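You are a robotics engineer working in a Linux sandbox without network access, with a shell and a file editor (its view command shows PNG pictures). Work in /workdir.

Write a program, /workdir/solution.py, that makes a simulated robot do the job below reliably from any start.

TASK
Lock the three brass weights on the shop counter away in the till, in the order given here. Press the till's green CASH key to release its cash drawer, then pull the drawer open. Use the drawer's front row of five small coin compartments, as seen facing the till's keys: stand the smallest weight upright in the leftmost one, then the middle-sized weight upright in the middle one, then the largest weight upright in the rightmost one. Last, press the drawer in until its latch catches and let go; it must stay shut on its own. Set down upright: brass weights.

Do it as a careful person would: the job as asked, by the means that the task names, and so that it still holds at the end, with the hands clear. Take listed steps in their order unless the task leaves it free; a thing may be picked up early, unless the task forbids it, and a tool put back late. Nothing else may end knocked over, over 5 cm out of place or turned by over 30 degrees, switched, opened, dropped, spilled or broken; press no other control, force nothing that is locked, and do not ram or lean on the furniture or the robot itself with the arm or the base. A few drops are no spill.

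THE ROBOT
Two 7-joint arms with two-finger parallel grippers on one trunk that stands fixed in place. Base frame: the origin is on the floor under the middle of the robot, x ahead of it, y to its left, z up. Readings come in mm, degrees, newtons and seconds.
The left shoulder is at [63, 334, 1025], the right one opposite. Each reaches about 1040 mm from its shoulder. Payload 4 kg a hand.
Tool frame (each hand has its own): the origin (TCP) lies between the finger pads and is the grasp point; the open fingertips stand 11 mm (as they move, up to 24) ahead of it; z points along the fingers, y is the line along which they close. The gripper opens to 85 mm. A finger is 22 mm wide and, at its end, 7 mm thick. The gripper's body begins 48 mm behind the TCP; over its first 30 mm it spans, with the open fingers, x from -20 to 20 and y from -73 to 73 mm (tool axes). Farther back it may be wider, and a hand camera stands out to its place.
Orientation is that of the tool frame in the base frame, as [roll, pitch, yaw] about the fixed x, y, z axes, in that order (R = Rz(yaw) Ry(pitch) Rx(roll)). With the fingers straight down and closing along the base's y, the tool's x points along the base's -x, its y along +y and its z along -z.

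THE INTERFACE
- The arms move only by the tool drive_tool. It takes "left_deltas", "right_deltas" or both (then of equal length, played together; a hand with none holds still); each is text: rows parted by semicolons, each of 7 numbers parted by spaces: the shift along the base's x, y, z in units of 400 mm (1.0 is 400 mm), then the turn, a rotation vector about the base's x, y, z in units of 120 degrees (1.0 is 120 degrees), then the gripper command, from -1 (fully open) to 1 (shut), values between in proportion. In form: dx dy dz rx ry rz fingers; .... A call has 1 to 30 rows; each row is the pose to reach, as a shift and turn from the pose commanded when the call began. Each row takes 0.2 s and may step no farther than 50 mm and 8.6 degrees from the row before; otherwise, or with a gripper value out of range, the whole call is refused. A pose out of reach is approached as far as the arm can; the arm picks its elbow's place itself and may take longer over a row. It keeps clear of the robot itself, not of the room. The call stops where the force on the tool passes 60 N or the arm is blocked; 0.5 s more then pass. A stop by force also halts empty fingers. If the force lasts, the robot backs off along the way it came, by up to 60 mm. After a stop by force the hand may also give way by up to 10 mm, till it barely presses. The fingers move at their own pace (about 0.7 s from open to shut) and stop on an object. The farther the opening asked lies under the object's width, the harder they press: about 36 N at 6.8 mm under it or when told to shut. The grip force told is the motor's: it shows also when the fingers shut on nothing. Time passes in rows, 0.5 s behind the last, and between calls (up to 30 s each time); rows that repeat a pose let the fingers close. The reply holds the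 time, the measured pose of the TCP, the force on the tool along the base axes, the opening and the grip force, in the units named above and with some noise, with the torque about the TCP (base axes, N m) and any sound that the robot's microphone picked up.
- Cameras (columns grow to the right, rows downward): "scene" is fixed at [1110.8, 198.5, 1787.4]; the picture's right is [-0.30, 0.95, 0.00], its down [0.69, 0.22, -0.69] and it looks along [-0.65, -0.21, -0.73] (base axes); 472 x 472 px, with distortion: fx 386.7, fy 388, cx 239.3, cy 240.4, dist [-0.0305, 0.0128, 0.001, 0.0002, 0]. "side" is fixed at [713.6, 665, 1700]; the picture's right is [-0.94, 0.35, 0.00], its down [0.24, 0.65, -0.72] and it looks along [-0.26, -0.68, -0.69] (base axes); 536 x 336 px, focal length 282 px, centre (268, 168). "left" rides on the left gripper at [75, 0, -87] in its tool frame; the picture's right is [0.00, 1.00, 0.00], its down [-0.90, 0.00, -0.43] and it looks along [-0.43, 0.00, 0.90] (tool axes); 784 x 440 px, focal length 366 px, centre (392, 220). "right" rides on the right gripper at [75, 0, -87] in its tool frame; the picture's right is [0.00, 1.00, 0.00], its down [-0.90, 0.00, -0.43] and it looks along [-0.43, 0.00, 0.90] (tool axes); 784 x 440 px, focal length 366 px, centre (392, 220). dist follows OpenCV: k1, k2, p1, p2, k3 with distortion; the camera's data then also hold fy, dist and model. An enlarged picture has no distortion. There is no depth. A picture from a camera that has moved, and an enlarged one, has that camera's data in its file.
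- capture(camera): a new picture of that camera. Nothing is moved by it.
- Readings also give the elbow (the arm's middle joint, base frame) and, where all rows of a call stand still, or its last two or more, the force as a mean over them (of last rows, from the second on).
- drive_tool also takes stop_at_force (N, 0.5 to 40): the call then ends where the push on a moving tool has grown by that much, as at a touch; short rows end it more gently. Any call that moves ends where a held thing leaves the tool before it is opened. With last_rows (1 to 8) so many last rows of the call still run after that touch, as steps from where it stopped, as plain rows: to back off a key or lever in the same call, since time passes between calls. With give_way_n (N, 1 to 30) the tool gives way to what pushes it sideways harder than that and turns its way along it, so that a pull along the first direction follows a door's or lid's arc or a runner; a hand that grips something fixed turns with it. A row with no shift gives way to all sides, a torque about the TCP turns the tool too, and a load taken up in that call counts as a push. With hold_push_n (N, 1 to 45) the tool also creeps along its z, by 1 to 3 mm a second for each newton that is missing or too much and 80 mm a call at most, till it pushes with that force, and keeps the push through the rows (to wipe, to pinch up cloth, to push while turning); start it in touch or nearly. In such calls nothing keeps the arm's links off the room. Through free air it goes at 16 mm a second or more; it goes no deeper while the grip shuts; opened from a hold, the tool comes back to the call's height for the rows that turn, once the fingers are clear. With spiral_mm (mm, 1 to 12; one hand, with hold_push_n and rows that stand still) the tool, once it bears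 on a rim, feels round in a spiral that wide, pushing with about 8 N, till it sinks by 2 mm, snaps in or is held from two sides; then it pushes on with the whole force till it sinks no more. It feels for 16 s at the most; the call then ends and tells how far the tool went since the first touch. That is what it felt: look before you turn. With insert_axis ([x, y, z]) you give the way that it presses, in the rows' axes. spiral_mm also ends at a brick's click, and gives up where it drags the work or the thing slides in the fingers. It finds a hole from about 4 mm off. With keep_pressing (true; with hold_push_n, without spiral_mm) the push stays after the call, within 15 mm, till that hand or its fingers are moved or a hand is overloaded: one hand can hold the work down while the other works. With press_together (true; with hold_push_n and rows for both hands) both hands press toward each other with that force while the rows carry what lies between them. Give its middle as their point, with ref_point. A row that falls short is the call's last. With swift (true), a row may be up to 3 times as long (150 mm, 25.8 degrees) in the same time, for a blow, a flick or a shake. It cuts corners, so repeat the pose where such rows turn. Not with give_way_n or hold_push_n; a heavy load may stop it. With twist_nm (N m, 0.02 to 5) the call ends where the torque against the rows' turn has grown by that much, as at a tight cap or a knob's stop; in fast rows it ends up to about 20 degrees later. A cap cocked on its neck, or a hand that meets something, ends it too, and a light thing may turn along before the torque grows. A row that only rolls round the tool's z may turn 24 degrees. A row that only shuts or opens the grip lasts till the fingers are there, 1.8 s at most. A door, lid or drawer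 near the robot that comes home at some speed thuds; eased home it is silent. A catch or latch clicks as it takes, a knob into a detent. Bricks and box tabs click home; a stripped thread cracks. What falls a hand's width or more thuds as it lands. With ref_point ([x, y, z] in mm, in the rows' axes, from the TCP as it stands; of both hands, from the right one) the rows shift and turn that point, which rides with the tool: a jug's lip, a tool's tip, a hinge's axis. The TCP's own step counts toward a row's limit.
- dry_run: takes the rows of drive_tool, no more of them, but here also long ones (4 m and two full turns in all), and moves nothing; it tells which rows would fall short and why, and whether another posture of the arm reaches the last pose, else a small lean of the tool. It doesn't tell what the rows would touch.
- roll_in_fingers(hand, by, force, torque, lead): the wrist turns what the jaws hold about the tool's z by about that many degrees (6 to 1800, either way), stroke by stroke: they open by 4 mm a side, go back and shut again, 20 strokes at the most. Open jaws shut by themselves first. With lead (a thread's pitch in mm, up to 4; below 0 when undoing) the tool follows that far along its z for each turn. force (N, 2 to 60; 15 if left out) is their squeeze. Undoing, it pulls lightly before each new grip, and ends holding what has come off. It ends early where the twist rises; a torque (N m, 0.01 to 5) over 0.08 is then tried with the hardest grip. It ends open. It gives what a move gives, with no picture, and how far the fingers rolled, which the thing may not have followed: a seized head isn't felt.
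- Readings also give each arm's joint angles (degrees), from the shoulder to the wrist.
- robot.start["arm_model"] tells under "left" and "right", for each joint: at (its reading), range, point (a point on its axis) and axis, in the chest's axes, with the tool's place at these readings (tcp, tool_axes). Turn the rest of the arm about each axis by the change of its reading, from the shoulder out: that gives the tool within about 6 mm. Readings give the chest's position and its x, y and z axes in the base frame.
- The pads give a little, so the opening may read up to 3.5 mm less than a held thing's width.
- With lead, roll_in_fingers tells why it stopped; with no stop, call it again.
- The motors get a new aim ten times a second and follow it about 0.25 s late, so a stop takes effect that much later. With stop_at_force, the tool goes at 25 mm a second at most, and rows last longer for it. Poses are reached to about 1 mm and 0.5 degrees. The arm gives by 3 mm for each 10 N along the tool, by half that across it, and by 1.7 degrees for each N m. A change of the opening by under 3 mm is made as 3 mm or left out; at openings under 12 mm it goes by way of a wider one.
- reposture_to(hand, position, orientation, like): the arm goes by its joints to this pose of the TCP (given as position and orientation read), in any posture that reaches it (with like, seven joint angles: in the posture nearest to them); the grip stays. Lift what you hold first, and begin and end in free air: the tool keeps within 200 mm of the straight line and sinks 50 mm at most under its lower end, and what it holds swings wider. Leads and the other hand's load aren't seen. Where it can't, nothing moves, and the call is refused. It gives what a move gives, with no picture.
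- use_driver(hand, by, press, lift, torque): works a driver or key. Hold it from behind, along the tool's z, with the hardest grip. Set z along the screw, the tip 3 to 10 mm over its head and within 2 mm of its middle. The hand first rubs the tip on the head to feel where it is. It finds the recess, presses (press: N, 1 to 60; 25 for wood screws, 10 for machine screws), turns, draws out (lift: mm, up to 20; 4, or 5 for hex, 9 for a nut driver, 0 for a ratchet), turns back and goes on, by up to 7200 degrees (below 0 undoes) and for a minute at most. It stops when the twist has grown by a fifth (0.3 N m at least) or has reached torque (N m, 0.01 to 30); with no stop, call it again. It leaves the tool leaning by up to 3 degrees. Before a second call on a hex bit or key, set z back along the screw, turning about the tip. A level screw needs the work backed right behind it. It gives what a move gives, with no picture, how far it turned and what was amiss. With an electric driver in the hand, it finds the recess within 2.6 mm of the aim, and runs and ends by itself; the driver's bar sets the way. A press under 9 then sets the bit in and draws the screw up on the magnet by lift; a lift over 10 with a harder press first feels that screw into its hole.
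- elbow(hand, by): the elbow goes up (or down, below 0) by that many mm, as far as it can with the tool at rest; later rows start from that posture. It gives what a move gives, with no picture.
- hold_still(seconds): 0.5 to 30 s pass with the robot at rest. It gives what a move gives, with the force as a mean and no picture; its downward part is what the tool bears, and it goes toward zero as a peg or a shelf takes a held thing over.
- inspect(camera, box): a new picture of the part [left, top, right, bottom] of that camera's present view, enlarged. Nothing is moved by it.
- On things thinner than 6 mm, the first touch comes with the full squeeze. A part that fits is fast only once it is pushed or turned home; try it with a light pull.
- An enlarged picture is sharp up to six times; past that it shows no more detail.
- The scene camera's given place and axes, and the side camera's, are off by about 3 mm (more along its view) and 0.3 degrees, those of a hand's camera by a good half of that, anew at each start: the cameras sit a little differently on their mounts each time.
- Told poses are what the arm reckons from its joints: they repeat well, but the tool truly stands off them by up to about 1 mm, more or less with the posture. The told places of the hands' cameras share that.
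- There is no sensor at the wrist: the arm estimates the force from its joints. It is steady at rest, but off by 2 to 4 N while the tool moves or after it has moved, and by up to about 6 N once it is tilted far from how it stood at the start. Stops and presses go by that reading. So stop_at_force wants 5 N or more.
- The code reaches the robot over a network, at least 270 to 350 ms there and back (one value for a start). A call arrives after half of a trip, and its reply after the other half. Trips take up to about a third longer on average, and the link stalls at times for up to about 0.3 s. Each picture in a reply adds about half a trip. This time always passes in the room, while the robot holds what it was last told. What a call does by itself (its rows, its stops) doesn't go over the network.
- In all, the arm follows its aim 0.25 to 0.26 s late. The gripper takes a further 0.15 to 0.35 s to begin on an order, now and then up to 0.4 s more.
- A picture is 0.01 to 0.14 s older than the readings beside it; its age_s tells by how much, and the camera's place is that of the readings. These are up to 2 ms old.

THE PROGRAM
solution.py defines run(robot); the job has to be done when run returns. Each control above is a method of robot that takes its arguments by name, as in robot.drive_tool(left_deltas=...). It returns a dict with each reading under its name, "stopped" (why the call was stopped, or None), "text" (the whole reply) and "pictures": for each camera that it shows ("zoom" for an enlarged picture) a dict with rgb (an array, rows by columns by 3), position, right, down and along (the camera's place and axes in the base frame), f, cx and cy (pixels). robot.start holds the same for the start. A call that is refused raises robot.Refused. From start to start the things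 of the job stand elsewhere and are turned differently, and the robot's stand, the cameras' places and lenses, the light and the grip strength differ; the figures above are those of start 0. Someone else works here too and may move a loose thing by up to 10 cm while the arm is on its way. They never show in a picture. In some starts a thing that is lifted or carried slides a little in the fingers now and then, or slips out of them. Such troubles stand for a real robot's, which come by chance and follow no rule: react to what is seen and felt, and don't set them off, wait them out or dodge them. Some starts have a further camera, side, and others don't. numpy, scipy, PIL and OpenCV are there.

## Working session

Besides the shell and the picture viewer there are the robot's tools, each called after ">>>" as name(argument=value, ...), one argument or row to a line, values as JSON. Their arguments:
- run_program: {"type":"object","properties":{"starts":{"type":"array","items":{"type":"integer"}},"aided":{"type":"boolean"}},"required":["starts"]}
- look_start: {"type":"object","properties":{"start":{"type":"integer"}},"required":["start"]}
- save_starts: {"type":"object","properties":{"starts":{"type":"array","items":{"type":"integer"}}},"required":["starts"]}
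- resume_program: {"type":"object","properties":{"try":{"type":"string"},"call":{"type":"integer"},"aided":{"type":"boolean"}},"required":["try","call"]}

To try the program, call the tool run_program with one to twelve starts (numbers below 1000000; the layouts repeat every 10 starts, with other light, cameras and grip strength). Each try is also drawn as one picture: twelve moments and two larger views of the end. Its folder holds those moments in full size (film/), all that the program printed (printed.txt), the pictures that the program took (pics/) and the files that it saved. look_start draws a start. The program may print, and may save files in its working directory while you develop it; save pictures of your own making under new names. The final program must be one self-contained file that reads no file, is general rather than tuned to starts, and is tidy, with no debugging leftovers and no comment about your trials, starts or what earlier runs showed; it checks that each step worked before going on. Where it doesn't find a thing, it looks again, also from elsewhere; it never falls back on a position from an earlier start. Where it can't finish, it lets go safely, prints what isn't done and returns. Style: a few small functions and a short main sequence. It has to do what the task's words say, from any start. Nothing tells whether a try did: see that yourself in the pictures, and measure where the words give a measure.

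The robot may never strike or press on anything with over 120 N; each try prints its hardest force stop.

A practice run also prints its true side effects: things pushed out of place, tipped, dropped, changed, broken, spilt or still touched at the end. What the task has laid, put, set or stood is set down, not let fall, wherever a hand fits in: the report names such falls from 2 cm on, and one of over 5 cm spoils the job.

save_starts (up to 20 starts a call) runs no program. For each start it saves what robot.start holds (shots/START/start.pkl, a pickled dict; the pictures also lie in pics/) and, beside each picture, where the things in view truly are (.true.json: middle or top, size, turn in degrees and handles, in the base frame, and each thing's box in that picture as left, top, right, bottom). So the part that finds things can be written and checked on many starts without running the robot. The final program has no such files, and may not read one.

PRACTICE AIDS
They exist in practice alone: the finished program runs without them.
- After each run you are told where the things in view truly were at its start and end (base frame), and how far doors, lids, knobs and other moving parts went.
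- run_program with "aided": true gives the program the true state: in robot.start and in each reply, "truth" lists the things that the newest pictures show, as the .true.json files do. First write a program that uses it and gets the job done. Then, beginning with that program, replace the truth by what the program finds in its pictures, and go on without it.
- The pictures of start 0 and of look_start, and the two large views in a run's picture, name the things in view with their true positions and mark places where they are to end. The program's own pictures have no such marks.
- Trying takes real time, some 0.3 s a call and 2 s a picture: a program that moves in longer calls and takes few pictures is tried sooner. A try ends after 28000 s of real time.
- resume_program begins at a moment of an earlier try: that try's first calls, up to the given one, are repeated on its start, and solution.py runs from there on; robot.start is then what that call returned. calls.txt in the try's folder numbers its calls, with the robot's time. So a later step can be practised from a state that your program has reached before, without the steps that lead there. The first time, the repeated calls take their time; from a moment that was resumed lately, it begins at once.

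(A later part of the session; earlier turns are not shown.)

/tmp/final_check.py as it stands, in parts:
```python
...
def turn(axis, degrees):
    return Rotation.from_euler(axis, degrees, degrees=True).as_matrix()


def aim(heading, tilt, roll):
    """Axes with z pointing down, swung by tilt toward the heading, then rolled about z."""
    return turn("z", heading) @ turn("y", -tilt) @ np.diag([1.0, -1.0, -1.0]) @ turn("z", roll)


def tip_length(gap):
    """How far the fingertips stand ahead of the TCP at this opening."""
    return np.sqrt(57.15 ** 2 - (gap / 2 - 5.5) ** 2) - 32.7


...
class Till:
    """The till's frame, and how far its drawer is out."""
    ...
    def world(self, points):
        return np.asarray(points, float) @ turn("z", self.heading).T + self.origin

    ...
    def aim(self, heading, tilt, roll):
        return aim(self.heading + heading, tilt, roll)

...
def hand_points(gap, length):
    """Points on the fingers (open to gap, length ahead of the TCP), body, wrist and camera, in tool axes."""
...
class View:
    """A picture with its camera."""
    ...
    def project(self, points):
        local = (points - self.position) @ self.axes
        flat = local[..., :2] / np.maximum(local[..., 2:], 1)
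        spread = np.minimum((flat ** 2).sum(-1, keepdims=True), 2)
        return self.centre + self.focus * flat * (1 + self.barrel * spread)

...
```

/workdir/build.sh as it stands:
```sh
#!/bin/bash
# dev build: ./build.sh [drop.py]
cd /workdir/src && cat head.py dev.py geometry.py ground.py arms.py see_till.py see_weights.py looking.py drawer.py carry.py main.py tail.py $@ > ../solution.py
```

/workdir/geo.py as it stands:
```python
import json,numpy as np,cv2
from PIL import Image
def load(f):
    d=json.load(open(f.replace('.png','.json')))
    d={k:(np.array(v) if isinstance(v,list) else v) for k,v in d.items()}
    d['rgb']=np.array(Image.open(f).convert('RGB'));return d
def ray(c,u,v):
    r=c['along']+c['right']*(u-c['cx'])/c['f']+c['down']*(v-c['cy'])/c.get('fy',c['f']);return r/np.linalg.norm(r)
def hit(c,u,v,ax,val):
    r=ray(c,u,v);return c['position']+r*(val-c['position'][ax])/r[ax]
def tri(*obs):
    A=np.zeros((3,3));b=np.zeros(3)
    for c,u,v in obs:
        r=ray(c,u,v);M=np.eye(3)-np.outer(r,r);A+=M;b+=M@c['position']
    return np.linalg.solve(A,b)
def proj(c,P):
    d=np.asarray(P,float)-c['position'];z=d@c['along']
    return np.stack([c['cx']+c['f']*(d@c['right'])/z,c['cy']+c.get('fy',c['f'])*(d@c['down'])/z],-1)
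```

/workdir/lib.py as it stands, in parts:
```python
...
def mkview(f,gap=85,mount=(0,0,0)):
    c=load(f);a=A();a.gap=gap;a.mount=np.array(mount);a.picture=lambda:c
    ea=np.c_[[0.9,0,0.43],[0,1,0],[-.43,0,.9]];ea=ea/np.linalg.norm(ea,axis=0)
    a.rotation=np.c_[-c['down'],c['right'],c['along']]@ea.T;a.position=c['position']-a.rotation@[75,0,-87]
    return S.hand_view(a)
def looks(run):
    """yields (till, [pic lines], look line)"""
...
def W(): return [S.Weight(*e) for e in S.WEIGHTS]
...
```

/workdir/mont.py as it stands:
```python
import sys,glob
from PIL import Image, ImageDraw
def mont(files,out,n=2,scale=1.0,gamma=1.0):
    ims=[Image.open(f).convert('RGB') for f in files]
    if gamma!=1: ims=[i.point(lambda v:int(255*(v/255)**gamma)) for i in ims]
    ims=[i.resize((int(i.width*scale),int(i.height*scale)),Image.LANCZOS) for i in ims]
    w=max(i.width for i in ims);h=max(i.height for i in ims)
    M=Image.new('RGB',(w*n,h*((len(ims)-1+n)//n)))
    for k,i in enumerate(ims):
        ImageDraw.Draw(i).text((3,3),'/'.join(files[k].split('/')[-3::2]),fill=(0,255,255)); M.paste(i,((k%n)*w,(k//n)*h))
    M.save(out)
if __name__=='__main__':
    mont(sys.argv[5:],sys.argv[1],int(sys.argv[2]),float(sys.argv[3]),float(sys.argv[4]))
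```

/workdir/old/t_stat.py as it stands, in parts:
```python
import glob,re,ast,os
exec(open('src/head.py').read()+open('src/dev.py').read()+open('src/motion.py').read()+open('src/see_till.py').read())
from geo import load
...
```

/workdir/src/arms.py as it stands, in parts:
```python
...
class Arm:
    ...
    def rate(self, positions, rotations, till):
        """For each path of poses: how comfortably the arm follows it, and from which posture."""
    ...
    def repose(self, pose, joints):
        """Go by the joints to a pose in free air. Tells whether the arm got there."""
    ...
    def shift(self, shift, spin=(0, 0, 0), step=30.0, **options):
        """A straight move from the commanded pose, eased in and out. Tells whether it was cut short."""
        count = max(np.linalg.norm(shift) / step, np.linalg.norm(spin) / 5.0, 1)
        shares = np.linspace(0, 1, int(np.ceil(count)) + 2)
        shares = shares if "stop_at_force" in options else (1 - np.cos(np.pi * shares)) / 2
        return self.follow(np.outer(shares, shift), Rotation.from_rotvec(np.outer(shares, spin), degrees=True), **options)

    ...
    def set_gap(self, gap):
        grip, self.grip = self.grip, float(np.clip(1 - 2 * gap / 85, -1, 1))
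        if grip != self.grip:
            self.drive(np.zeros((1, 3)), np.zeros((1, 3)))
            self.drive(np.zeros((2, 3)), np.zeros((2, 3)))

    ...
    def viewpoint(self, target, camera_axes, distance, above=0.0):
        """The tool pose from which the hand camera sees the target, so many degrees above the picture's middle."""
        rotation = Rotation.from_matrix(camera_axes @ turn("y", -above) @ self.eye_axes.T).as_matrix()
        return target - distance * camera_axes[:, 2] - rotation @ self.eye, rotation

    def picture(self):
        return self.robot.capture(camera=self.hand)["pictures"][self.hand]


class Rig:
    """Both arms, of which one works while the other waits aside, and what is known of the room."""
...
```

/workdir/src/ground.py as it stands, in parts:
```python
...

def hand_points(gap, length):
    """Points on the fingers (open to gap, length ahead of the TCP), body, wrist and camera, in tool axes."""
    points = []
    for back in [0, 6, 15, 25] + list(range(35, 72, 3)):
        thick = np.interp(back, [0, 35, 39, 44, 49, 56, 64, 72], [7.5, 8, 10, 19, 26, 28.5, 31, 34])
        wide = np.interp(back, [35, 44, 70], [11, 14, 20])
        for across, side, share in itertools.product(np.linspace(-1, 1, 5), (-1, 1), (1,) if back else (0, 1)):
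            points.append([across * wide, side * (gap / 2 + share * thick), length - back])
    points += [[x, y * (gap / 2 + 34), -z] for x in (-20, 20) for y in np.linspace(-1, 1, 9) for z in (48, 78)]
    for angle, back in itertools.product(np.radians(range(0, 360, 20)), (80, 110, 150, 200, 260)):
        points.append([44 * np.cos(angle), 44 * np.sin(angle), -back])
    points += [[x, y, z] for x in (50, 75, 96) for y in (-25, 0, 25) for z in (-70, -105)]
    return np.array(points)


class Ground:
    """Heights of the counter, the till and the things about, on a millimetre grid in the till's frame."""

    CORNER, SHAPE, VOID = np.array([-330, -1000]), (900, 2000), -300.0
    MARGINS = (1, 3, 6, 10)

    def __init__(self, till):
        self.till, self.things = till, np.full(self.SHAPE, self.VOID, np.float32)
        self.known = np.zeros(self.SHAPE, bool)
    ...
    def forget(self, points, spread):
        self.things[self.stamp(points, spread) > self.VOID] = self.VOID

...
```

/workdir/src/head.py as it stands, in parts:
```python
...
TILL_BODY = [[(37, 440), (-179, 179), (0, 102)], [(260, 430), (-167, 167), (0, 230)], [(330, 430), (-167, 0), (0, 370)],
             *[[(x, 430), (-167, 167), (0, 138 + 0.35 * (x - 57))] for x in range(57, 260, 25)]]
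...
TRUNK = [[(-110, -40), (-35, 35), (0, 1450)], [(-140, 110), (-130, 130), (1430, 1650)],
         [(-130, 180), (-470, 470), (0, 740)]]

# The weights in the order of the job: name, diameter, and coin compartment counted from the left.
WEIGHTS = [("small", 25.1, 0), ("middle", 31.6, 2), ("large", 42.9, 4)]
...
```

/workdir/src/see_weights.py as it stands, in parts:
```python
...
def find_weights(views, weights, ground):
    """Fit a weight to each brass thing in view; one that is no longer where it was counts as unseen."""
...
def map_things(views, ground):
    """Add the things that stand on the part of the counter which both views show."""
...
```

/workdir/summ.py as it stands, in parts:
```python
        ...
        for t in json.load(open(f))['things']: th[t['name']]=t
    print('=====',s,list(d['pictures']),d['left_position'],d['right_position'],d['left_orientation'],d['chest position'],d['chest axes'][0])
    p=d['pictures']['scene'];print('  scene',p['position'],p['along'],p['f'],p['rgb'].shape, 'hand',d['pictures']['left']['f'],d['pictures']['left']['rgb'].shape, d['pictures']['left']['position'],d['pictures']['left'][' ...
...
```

```bash
cd /workdir; python brief.py 015_start32 015_start36 015_start39 015_start35 015_start37| grep -v "no plan there is no room\|look [sml]*$" | cut -c1-150 | uniq -c | grep -v "PLAN\|TILL"; grep -n "24[0-9]\.\|25[0-4]\." runs/015_start30/calls.txt | head; grep -B12 "landed \[ 0.8  2.6 20.3\|landed \[ 0.4  0.2 24.9" runs/015_start31/log.txt | grep "PLAN\|stopped\|landed" | cut -c1-220;  ls runs/015_start30/film
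```

```text
      1 == runs/015_start32
      1    ! left 30 [619.9 273.2 989.7] gap 20.3 0.1 F [-1.4, 0. ['stopped in row 8 (left hand): the held thing left the tool; the commanded pose is now the 
      1    ! left 30 [638.7 235.4 978.1] gap 30.8 0.0 F [-0.7, -0 ['stopped in row 6 (left hand): the held thing left the tool; the commanded pose is now the 
      1   printed: 
      1 == runs/015_start36
      1   look sml small[124, 385, 14] lean 0/0 err [1.3, 4.0, -0.4]
      1   there [22.8 28.8] 0.0
      1   look sml small[128, 310, 14] lean 0/0 err [1.4, 3.2, -0.4]
      1   look sml large[103, 585, 24] lean 0/0 err [1.0, 3.9, -1.2]
      1    ! left 30 [731.8 352.  988.7] gap 22.4 0.1 F [0.3, 0.8 ['stopped in row 6 (left hand): the held thing left the tool; the commanded pose is now the 
      1   look sml large[104, 584, 24] lean 0/0 err [1.5, 2.7, -1.2]
      1   look sml small[-129, 124, 37] lean 0/0 err [2.7, 0.2, -0.4] middle[-133, 0, 40] lean 0/0 err [3.1, 0.8, -1.0]
      1   look sml large[102, 584, 24] lean 0/0 err [0.3, 2.6, -1.2]
      1   printed: 
      1 == runs/015_start39
      1    ! left 30 [ 628.5  -69.7 1097.5] gap 22.5 0.1 F [-1.0, ['heard: thud', 'stopped in row 27 (left hand): the held thing left the tool; the commanded 
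      1    ! left 26 [ 583.4  -72.1 1081.9] gap 22.5 0.1 F [-0.2, ['stopped in row 12 (left hand): the held thing left the tool; the commanded pose is now the
      1   printed: 
      1 == runs/015_start35
      1   printed: 
      1 == runs/015_start37
      1   printed: 
85:85 241.7 s reposture_to
86:86 243.3 s drive_tool
87:87 244.5 s drive_tool
88:88 246.3 s drive_tool
89:89 250.7 s drive_tool
90:90 252.7 s drive_tool
  drive left 11 [706.   21.1 932.9] gap 24.8 30.5 F [-2.1, 2.1, 0.2] 266.1 ['stopped in row 5 (left hand): the force on the tool changed by as much as was asked; the commanded pose now li']
  drive left 10 [706.2  22.2 930.9] gap 24.8 30.1 F [-0.9, 2.5, -0.9] 269.4 ['stopped in row 5 (left hand): the force on the tool changed by as much as was asked; the commanded pose now li']
landed [ 0.8  2.6 20.3] True
  drive left 11 [748.6  22.9 930. ] gap 24.8 30.4 F [-0.1, 3.7, 1.3] 910.5 ['stopped in row 6 (left hand): the force on the tool changed by as much as was asked; the commanded pose now li']
  drive left 10 [748.2  19.7 935.5] gap 24.8 30.3 F [-1.6, 0.3, -0.4] 913.4 ['stopped in row 4 (left hand): the force on the tool changed by as much as was asked; the commanded pose now li']
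landed [ 0.4  0.2 24.9] True
00_0s.png
01_34s.png
02_64s.png
03_106s.png
04_138s.png
05_201s.png
06_251s.png
07_322s.png
08_403s.png
09_563s.png
10_694s.png
11_859s.png
```

```bash
cd /workdir; grep "^till " runs/015_start30/log.txt | cut -c1-100; cat > src/probe.py <<'E'

def run(robot):
    rig = Rig(robot); rig.till = till = Till([545.5, -169.5, 880.3], 0.0); till.out = 220
    L, R = rig.arms
    L.grip = 1 - 2 * 49 / 85
    print(L.position, L.reading['left_orientation'])
    L.shift([0, 0, -6], step=2)
    print(L.position, L.reading['left_contact_force'], L.reading['left_torque'])
    for target, head, tilt, d in (([108, 190, 110], 0, 80, 330), ([108, 190, 150], -25, 65, 330), ([108, 190, 150], 55, 60, 330)):
        poses = [R.viewpoint(till.world(target), till.aim(head, tilt, r), d) for r in (0, 90, 180, 270)]
        m, q = R.rate(np.array([[p[0]] for p in poses]), np.array([[p[1]] for p in poses]), till)
        k = int(np.argmax(m)); print(m)
        if np.isfinite(m[k]) and R.repose(poses[k], q[k]): R.picture()
    for k in range(4):
        L.shift([0, 0, -2], step=2); r = robot.hold_still(seconds=0.6)
        print(r['left_position'], r['left_orientation'], r['left_contact_force'], r['left_torque'])
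        if abs(r['left_contact_force'][2]) > 15: break
E
./build.sh probe.py
```

```text
till [ 545.2 -169.4  880.3] -0.05217795869193456 [-0.4 -0.5 -1.   0.   1.5  0.3] [ 0.1  0.2  0.  -0.
```

>>> resume_program(
  try="015_start30",
  call=89,
  aided=true,
)

```text
start 30: the program crashed; ended at 251 s after 0 calls; force stops 0; side effects: none; picture: runs/016_start30/film.png
truly, at the start (base frame, mm): till cash key middle [667.0, -289.0, 1034.0], slid to -0.0 (shut 0.0, open 2.0); till cash drawer middle [715.0, -170.0, 916.0], slid to 0.0 (shut 0.0, open 300.0); small brass weight middle [670.0, 69.0, 897.0], turned 90.0 degrees; middle brass weight middle [650.0, 359.0, 902.0], turned 90.0 degrees; third till coin slot top [632.0, -170.0, 903.0], turned -90.0 degrees; large brass weight middle [650.0, 269.0, 910.0], turned 90.0 degrees; right till coin slot top [632.0, -295.0, 903.0], turned -90.0 degrees
truly, at the end (base frame, mm): till cash key middle [667.0, -289.0, 1034.0], slid to -0.0 (shut 0.0, open 2.0); till cash drawer middle [494.0, -170.0, 916.0], slid to 220.9 (shut 0.0, open 300.0); small brass weight middle [653.0, 28.0, 897.0], turned 68.0 degrees; left till coin slot top [412.0, -45.0, 903.0], turned -90.0 degrees; middle brass weight middle [650.0, 359.0, 902.0], turned 90.0 degrees; third till coin slot top [412.0, -170.0, 903.0], turned -90.0 degrees; large brass weight middle [650.0, 269.0, 910.0], turned 90.0 degrees; right till coin slot top [412.0, -295.0, 903.0], turned -90.0 degrees; rubber stamp middle [640.0, 169.0, 919.0], turned 90.0 degrees; till one key middle [690.0, -145.0, 1041.0], slid to -0.0 (shut 0.0, open 2.0); shop counter fourth drawer middle [741.0, -3.0, 750.0], slid to 0.0 (shut 0.0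, open 340.0); tongs middle [814.0, 184.0, 895.0], turned 180.0 degrees; till five key middle [713.0, -169.0, 1048.0], slid to -0.0 (shut 0.0, open 2.0); till void key middle [736.0, -289.0, 1056.0], slid to -0.0 (shut 0.0, open 2.0); order card middle [720.0, 459.0, 881.0], turned -90.0 degrees
truly, parts that move: till cash key slides from 0 (shut) to 2 (open) mm: -0 at the start, -0 to 1.5 on the way, -0 at the end; till cash drawer slides from 0 (shut) to 300 (open) mm: 0 at the start, 0 to 220.9 on the way, 220.9 at the end; till five key slides from 0 (shut) to 2 (open) mm: -0 at the start, -0 to -0 on the way, -0 at the end; till one key slides from 0 (shut) to 2 (open) mm: -0 at the start, -0 to -0 on the way, -0 at the end; till void key slides from 0 (shut) to 2 (open) mm: -0 at the start, -0 to -0 on the way, -0 at the end; shop counter fourth drawer slides from 0 (shut) to 340 (open) mm: 0 at the start, 0 to 0 on the way, 0 at the end
Traceback (most recent call last):
  File "solution.py", line 1476, in run
    rig = Rig(robot); rig.till = till = Till([545.5, -169.5, 880.3], 0.0); till.out = 220
  File "solution.py", line 414, in __init__
    self.arms, self.parked = [Arm(robot, "left"), Arm(robot, "right")], set()
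                              ~~~^^^^^^^^^^^^^^^
  File "solution.py", line 264, in __init__
    camera = robot.start["pictures"][hand]
             ~~~~~~~~~~~~~~~~~~~~~~~^^^^^^
KeyError: 'left'
```

```bash
cd /workdir; sed -i 's/^def run(robot):/def run(robot):\n    robot.start["pictures"] = {h: robot.capture(camera=h)["pictures"][h] for h in ("left", "right")}/' src/probe.py; ./build.sh probe.py
```

```text
(no output)
```

>>> resume_program(
  try="015_start30",
  call=89,
  aided=true,
)

```text
start 30: the program ran to its end; ended at 277 s after 15 calls; force stops 1, the hardest at 60 N; side effects: none; picture: runs/017_start30/film.png
truly, at the start (base frame, mm): till cash key middle [667.0, -289.0, 1034.0], slid to -0.0 (shut 0.0, open 2.0); till cash drawer middle [715.0, -170.0, 916.0], slid to 0.0 (shut 0.0, open 300.0); small brass weight middle [670.0, 69.0, 897.0], turned 90.0 degrees; middle brass weight middle [650.0, 359.0, 902.0], turned 90.0 degrees; third till coin slot top [632.0, -170.0, 903.0], turned -90.0 degrees; large brass weight middle [650.0, 269.0, 910.0], turned 90.0 degrees; right till coin slot top [632.0, -295.0, 903.0], turned -90.0 degrees
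truly, at the end (base frame, mm): till cash key middle [667.0, -289.0, 1034.0], slid to -0.0 (shut 0.0, open 2.0); till cash drawer middle [494.0, -170.0, 916.0], slid to 220.9 (shut 0.0, open 300.0); small brass weight middle [653.0, 28.0, 897.0], turned 68.0 degrees; left till coin slot top [412.0, -45.0, 903.0], turned -90.0 degrees; middle brass weight middle [650.0, 359.0, 902.0], turned 90.0 degrees; third till coin slot top [412.0, -170.0, 903.0], turned -90.0 degrees; large brass weight middle [650.0, 269.0, 910.0], turned 90.0 degrees; right till coin slot top [412.0, -295.0, 903.0], turned -90.0 degrees; till one key middle [690.0, -145.0, 1041.0], slid to -0.0 (shut 0.0, open 2.0); rubber stamp middle [640.0, 169.0, 919.0], turned 90.0 degrees; till five key middle [713.0, -169.0, 1048.0], slid to -0.0 (shut 0.0, open 2.0); tongs middle [814.0, 184.0, 895.0], turned 180.0 degrees; till void key middle [736.0, -289.0, 1056.0], slid to -0.0 (shut 0.0, open 2.0); order card middle [720.0, 459.0, 881.0], turned -90.0 degrees
truly, parts that move: till cash key slides from 0 (shut) to 2 (open) mm: -0 at the start, -0 to -0 on the way, -0 at the end; till cash drawer slides from 0 (shut) to 300 (open) mm: 0 at the start, 0 to 220.9 on the way, 220.9 at the end; till one key slides from 0 (shut) to 2 (open) mm: -0 at the start, -0 to -0 on the way, -0 at the end; shop counter fourth drawer slides from 0 (shut) to 340 (open) mm: 0 at the start, 0 to 0 on the way, 0 at the end; till five key slides from 0 (shut) to 2 (open) mm: -0 at the start, -0 to -0 on the way, -0 at the end; till void key slides from 0 (shut) to 2 (open) mm: -0 at the start, -0 to -0 on the way, -0 at the end
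[654.4  32.1 938.5] [179.8, 12.1, 90.3]
[653.5  32.  933.4] [-0.8, 0.2, 0.7] [0.06, -0.1, 0.12]
[-12.6  21.2  12.   -inf]
[  9.9  -inf  17.9 -19.6]
[ 1.9  6.2 17.4 20.7]
[653.7, 31.8, 931.8] [179.8, 12.4, 90.2] [-1.3, 2.7, 0.4] [-0.25, -0.1, 0.21]
[653.4, 31.9, 929.6] [179.8, 12.2, 90.2] [-1.4, 2.1, 0.9] [-0.22, -0.11, 0.24]
[653.4, 32.1, 927.7] [179.8, 12.2, 90.2] [-1.0, 0.6, 0.6] [-0.02, -0.09, 0.22]
[653.0, 32.2, 925.3] [179.8, 12.1, 90.2] [-0.9, 0.3, -0.2] [-0.01, -0.09, 0.14]
```

```bash
cd /workdir; cat runs/017_start30/log.txt | cut -c1-260 | grep -v PIC; ls runs/017_start30/pics; cat > t_hand.py <<'E'
from lib import *
fs=sorted(glob.glob('runs/017_start30/pics/*right.png'))[-3:]
till=S.Till([546,-170,880],0);R=S.turn('xyz',[179.8,12.2,90.3]);p=np.array([653.5,32,933.4])
ims=[]
for f in fs:
    v=S.View(load(f),(0,1.5,.3));im=cv2.resize(v.rgb,None,fx=2,fy=2,interpolation=cv2.INTER_CUBIC);im=(255*(im.clip(0,255)/255)**.7).astype('u1')
    for q in v.project(p+S.hand_points(49,S.tip_length(49))@R.T): cv2.circle(im,tuple((q*2+.5).astype(int)),1,(0,255,0),-1)
    for b in S.TILL_BODY[:1]+S.TILL_BODY[3:]:
        c=np.array([[x,b[1][1],b[2][1]] for x in b[0]],float);q=v.project(till.world(c))*2+.5
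        cv2.line(im,tuple(q[0].astype(int)),tuple(q[1].astype(int)),(255,0,0),1)
    ims.append(im[:,400:1200] if 0 else im)
Image.fromarray(np.vstack(ims[:2])).save('my/a.png');Image.fromarray(ims[2]).save('my/b.png')
E
python t_hand.py
```

```text
  drive left 4 [653.5  32.  933.4] gap 48.4 0.1 F [-0.8, 0.2, 0.7] 253.3 []
  repose right [ 438.    51.1 1027.1] [ 81.8  47.9   5.5  89.5  70.9  90.1 136.5] [ 82.8  47.7   7.1  89.7  70.2  88.9 136.9] None 261.1
refused Refused('it found no way there; nothing moved')
  repose right [ 588.7  -64.7 1011.6] [ 52.1  28.6   6.5  96.   58.4  49.5 130.1] [-13.1  28.1  -2.7  83.5 117.8 -83.8   7.3] stopped (right hand): the force on the tool passed its limit at 60 N (the readings are from after the stop); the commanded pose is now
  drive left 2 [653.8  31.9 932. ] gap 48.4 0.1 F [-1.4, 2.4, 0.2] 267.3 ['stops so far: 1, the hardest at 60 N']
  drive left 2 [653.3  31.8 929.6] gap 48.4 0.1 F [-1.3, 2.1, 1.4] 270.1 ['stops so far: 1, the hardest at 60 N']
  drive left 2 [653.3  32.1 927.8] gap 48.4 0.0 F [-1.1, 0.8, 1.0] 272.7 ['stops so far: 1, the hardest at 60 N']
  drive left 2 [653.1  32.2 925.4] gap 48.4 0.0 F [-1.0, 0.6, 0.4] 275.3 ['stops so far: 1, the hardest at 60 N']
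117_left.json
117_left.png
118_right.json
118_right.png
122_right.json
122_right.pngTraceback (most recent call last):
  File "/workdir/t_hand.py", line 12, in <module>
    Image.fromarray(np.vstack(ims[:2])).save('my/a.png');Image.fromarray(ims[2]).save('my/b.png')
                                                                         ~~~^^^
IndexError: list index out of range
```

View /workdir/my/a.png

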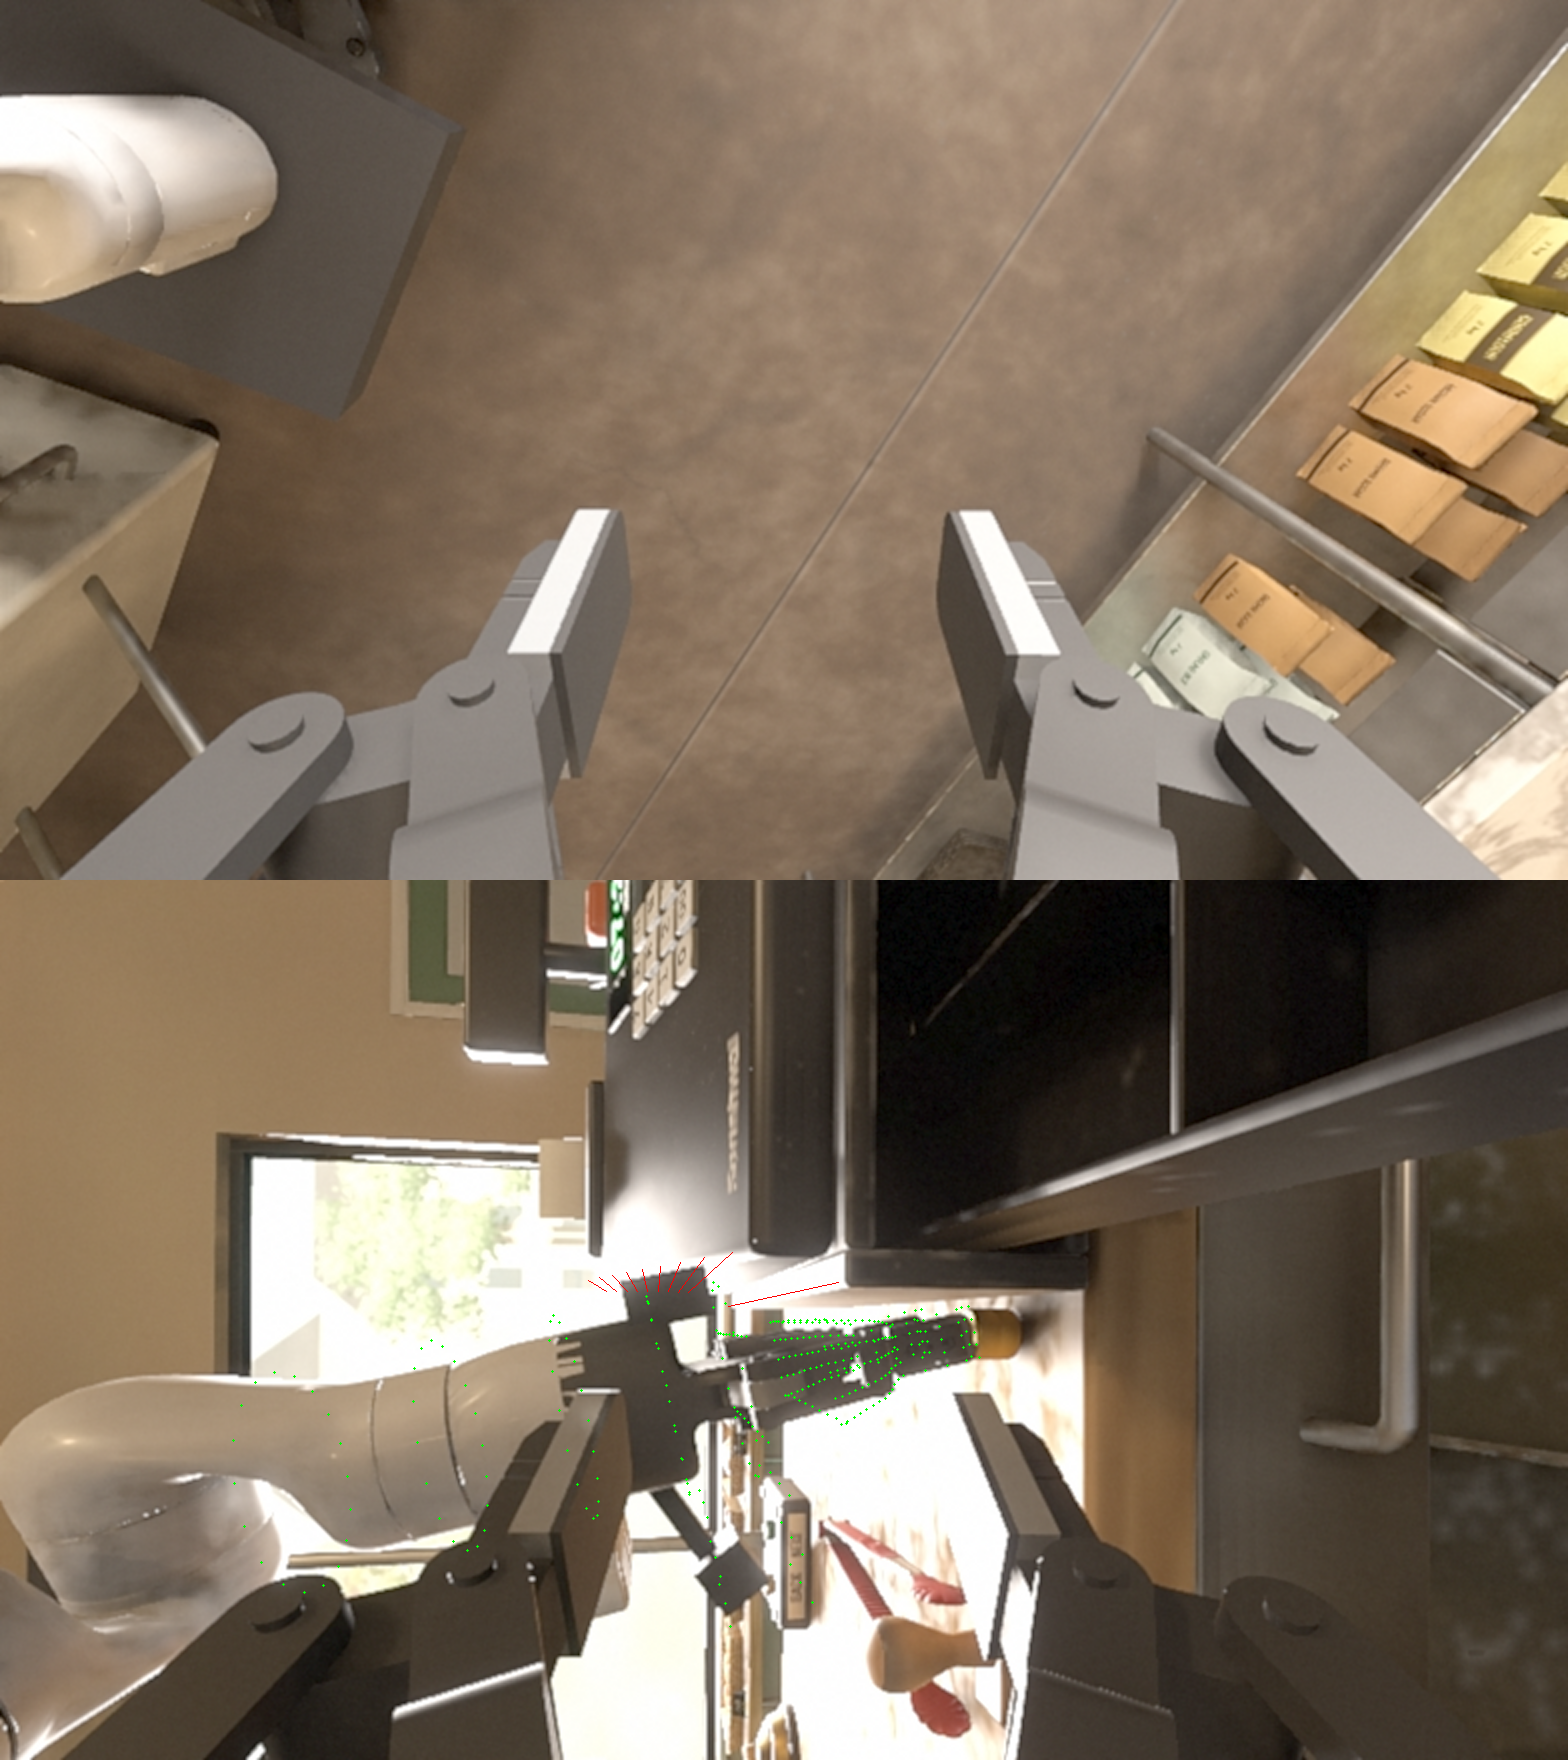

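```bash
cd /workdir; cat > t_hand.py <<'E'
from lib import *
till=S.Till([546,-170,880],0);R=S.turn('xyz',[179.8,12.2,90.3]);p=np.array([653.5,32,933.4])
v=S.View(load('runs/017_start30/pics/122_right.png'),(0,1.5,.3));k=6
im=cv2.resize(v.rgb,None,fx=k,fy=k,interpolation=cv2.INTER_CUBIC);im=(255*(im.clip(0,255)/255)**.6).astype('u1')
for x in range(-70,71,10):
  for z in range(-150,-39,10):
    q=v.project(p+R@[x,0,z]);cv2.circle(im,tuple(((q+.5)*k).astype(int)),3 if x%50==0 or z%50==0 else 1,(0,255,0),-1)
Image.fromarray(im[160*k:330*k,250*k:450*k]).save('my/a.png')
E
python t_hand.py; python mont.py my/b.png 1 2.2 0.7 runs/017_start30/film/$(ls runs/017_start30/film | head -1)
```

```text
(no output)
```

View /workdir/my/a.png

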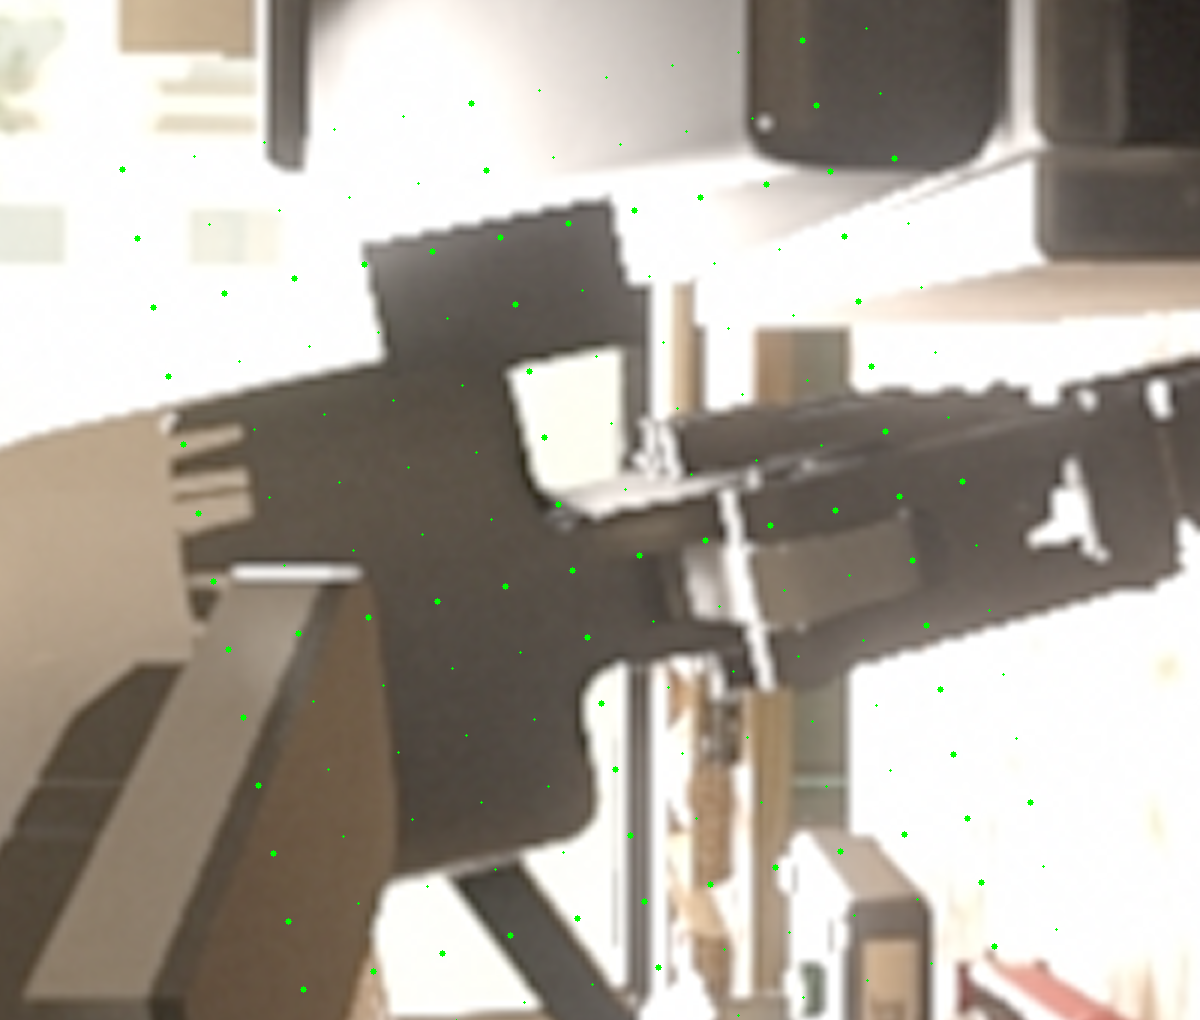

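```bash
cd /workdir; cat > src/probe.py <<'E'

def run(robot):
    import json
    rig = Rig(robot); L, R = rig.arms; out = []
    L.set_gap(40)
    poses = [R.viewpoint(L.position + [0, 0, 90], aim(100, t, r), 300, 10) for r in (0, 90, 180, 270) for t in (90, 80, 100)]
    m, q = R.rate(np.array([[p[0]] for p in poses]), np.array([[p[1]] for p in poses]), None)
    k = int(np.argmax(m)); print(m, k)
    R.repose(poses[k], q[k])
    for k in range(6):
        R.picture(); out.append([L.position.tolist(), L.rotation.tolist()])
        L.shift([0, 0, 0], [0, 0, 45])
    json.dump(out, open('poses.json', 'w'))
E
./build.sh probe.py
```

```text
(no output)
```

>>> run_program(
  starts=[0],
  aided=true,
)

```text
start 0: the program ran to its end; ended at 30 s after 15 calls; force stops 0; side effects: none; picture: runs/018_start0/film.png
truly, at the start (base frame, mm): till cash key middle [667.0, -289.0, 1034.0], slid to -0.0 (shut 0.0, open 2.0); till cash drawer middle [715.0, -170.0, 916.0], slid to 0.0 (shut 0.0, open 300.0); small brass weight middle [670.0, 69.0, 897.0], turned 90.0 degrees; left till coin slot top [632.0, -45.0, 903.0], turned -90.0 degrees; middle brass weight middle [650.0, 359.0, 902.0], turned 90.0 degrees; large brass weight middle [650.0, 269.0, 910.0], turned 90.0 degrees; right till coin slot top [632.0, -295.0, 903.0], turned -90.0 degrees
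truly, at the end (base frame, mm): till cash key middle [667.0, -289.0, 1034.0], slid to -0.0 (shut 0.0, open 2.0); till cash drawer middle [715.0, -170.0, 916.0], slid to 0.0 (shut 0.0, open 300.0); small brass weight middle [670.0, 69.0, 897.0], turned 90.0 degrees; left till coin slot top [632.0, -45.0, 903.0], turned -90.0 degrees; middle brass weight middle [650.0, 359.0, 902.0], turned 90.0 degrees; large brass weight middle [650.0, 269.0, 910.0], turned 90.0 degrees; right till coin slot top [632.0, -295.0, 903.0], turned -90.0 degrees
truly, parts that move: till cash key slides from 0 (shut) to 2 (open) mm: -0 at the start, -0 to -0 on the way, -0 at the end; till cash drawer slides from 0 (shut) to 300 (open) mm: 0 at the start, 0 to 0 on the way, 0 at the end
[ 5.1  4.   6.6  9.9 12.5  7.   6.1  3.6  7.2 -0.7 -2.2  4.9] 4
```

```bash
cd /workdir; cat > t_hand.py <<'E'
from lib import *
P=json.load(open('runs/018_start0/poses.json'));fs=sorted(glob.glob('runs/018_start0/pics/*right.png'))[-6:];ims=[]
for f,(p,R) in zip(fs,P):
    v=S.View(load(f));k=2;p=np.array(p);R=np.array(R)
    im=cv2.resize(v.rgb,None,fx=k,fy=k,interpolation=cv2.INTER_CUBIC);im=(255*(im.clip(0,255)/255)**.6).astype('u1')
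    for q in v.project(p+S.hand_points(40,S.tip_length(40))@R.T): cv2.circle(im,tuple(((q+.5)*k).astype(int)),1,(0,255,0),-1)
    c=(v.project(p+R@[0,0,-80])*k).astype(int);im=np.pad(im,((300,300),(300,300),(0,0)));ims.append(im[c[1]+20:c[1]+580,c[0]+20:c[0]+580])
Image.fromarray(np.vstack([np.hstack(ims[:3]),np.hstack(ims[3:])])).save('my/a.png')
E
python t_hand.py
```

```text
(no output)
```

View /workdir/my/a.png

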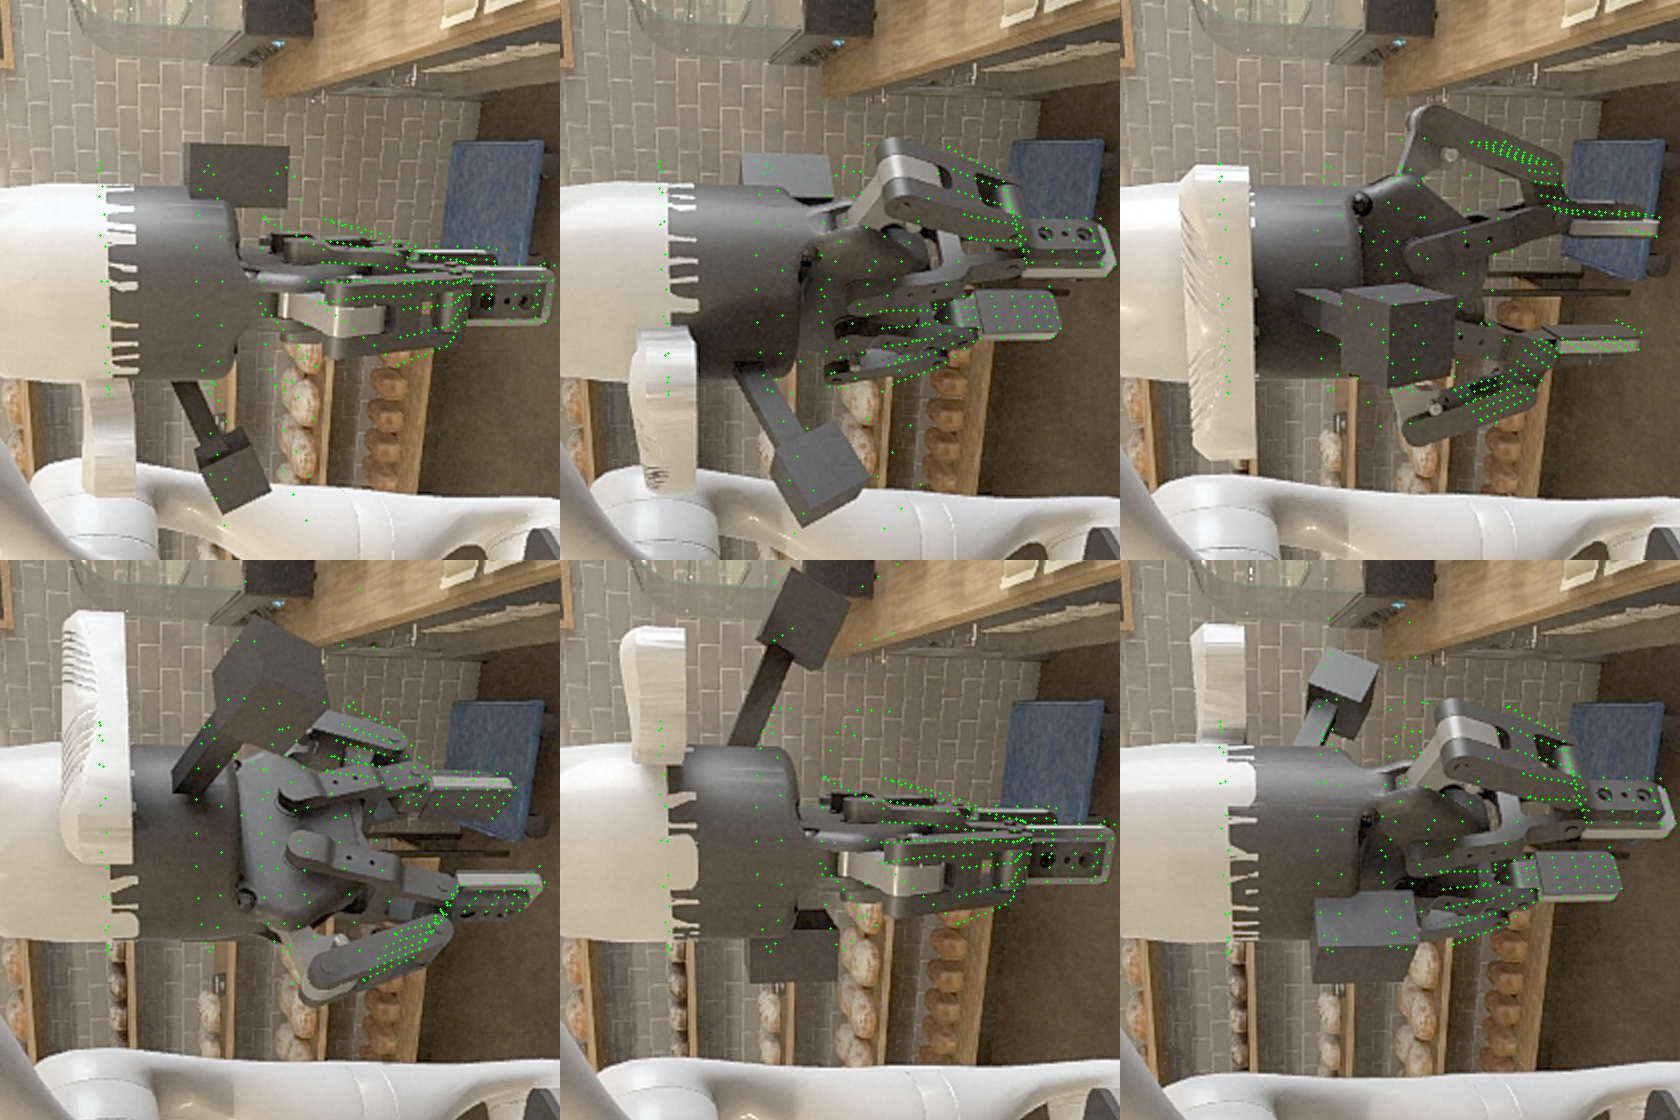

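```bash
cd /workdir; export OMP_NUM_THREADS=1 OPENBLAS_NUM_THREADS=1; python - <<'E'
s=open('src/ground.py').read()
i=s.index('def hand_points(');j=s.index('class Ground')
s=s[:i]+'''def hand_points(gap, length):
    """Points on the fingers (open to gap, length ahead of the TCP), body, wrist and fittings, in tool axes."""
    points = []
    for back in [0, 6, 15, 25] + list(range(35, 72, 3)):
        thick = np.interp(back, [0, 35, 39, 44, 49, 56, 64, 72], [7.5, 8, 10, 19, 26, 28.5, 31, 34])
        wide = np.interp(back, [35, 44, 70], [11, 14, 20])
        for across, side, share in itertools.product(np.linspace(-1, 1, 5), (-1, 1), (1,) if back else (0, 0.5, 1)):
            points.append([across * wide, side * (gap / 2 + share * thick), length - back])
    for back, half in ((48, gap / 2 + 34), (66, 57 + 0.19 * gap), (78, 57 + 0.19 * gap)):
        points += [[x, y, -back] for x in (-20, 20) for y in np.linspace(-half, half, 9)]
    for angle, (back, radius) in itertools.product(np.radians(range(0, 360, 20)), ((96, 40), (150, 41), (200, 46), (260, 48))):
        points.append([radius * np.cos(angle), radius * np.sin(angle), -back])
    for box in HAND_FITTINGS:
        points += itertools.product(*(np.linspace(*span, count) for span, count in zip(box, (3, 3, 2))))
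    return np.array(points)


'''+s[j:]
open('src/ground.py','w').write(s)
s=open('src/head.py').read()
s=s.replace('''# The weights in the order''','''# The camera, the wrist's head and the plug that stand out from a hand, in tool axes.
HAND_FITTINGS = [[(56, 97), (-17, 17), (-116, -78)], [(40, 84), (-49, 49), (-170, -138)], [(-55, -32), (-15, 15), (-120, -80)]]

# The weights in the order''').replace("(0, 740)]]\n\n# The camera","(0, 740)]]\n# The camera")
open('src/head.py','w').write(s)
E
./build.sh; python t_hand.py
cat > mkmaps.py <<'E'
from lib import *
import pickle,multiprocessing as mp
def one(n):
    run=f'015_start{30+n}';g=None
    for k,(till,pics,l) in enumerate(looks(run)):
        if g is None: g=S.Ground(till);ws=W()
        vs=[mkview(*p[:3]) for p in pics];S.map_things(vs,g);S.find_weights(vs,ws,g)
        for w in ws:
            if w.seen:g.forget(w.points(),8)
        if k==7:break
    np.savez_compressed(f'my/map{n}.npz',things=g.things,known=g.known,origin=till.origin,heading=till.heading,homes=[w.home for w in ws])
    m=cv2.applyColorMap(np.clip(np.maximum(g.things,g.fixed)*2.55,0,255).astype('u1'),cv2.COLORMAP_JET)[...,::-1].copy();z=np.maximum(g.things,g.fixed)==0;m[z]=110;m[z&~g.known]=60
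    return m[340:760:2,1130:1900:2][::-1,::-1]
if __name__=='__main__':
    with mp.Pool(2) as p: ms=p.map(one,range(10),1)
    ms+=[0*ms[0]]*2
    Image.fromarray(np.vstack([np.hstack(ms[k:k+3]) for k in range(0,12,3)])).save('my/b.png')
E
timeout 570 python mkmaps.py
```

```text
(no output)
```

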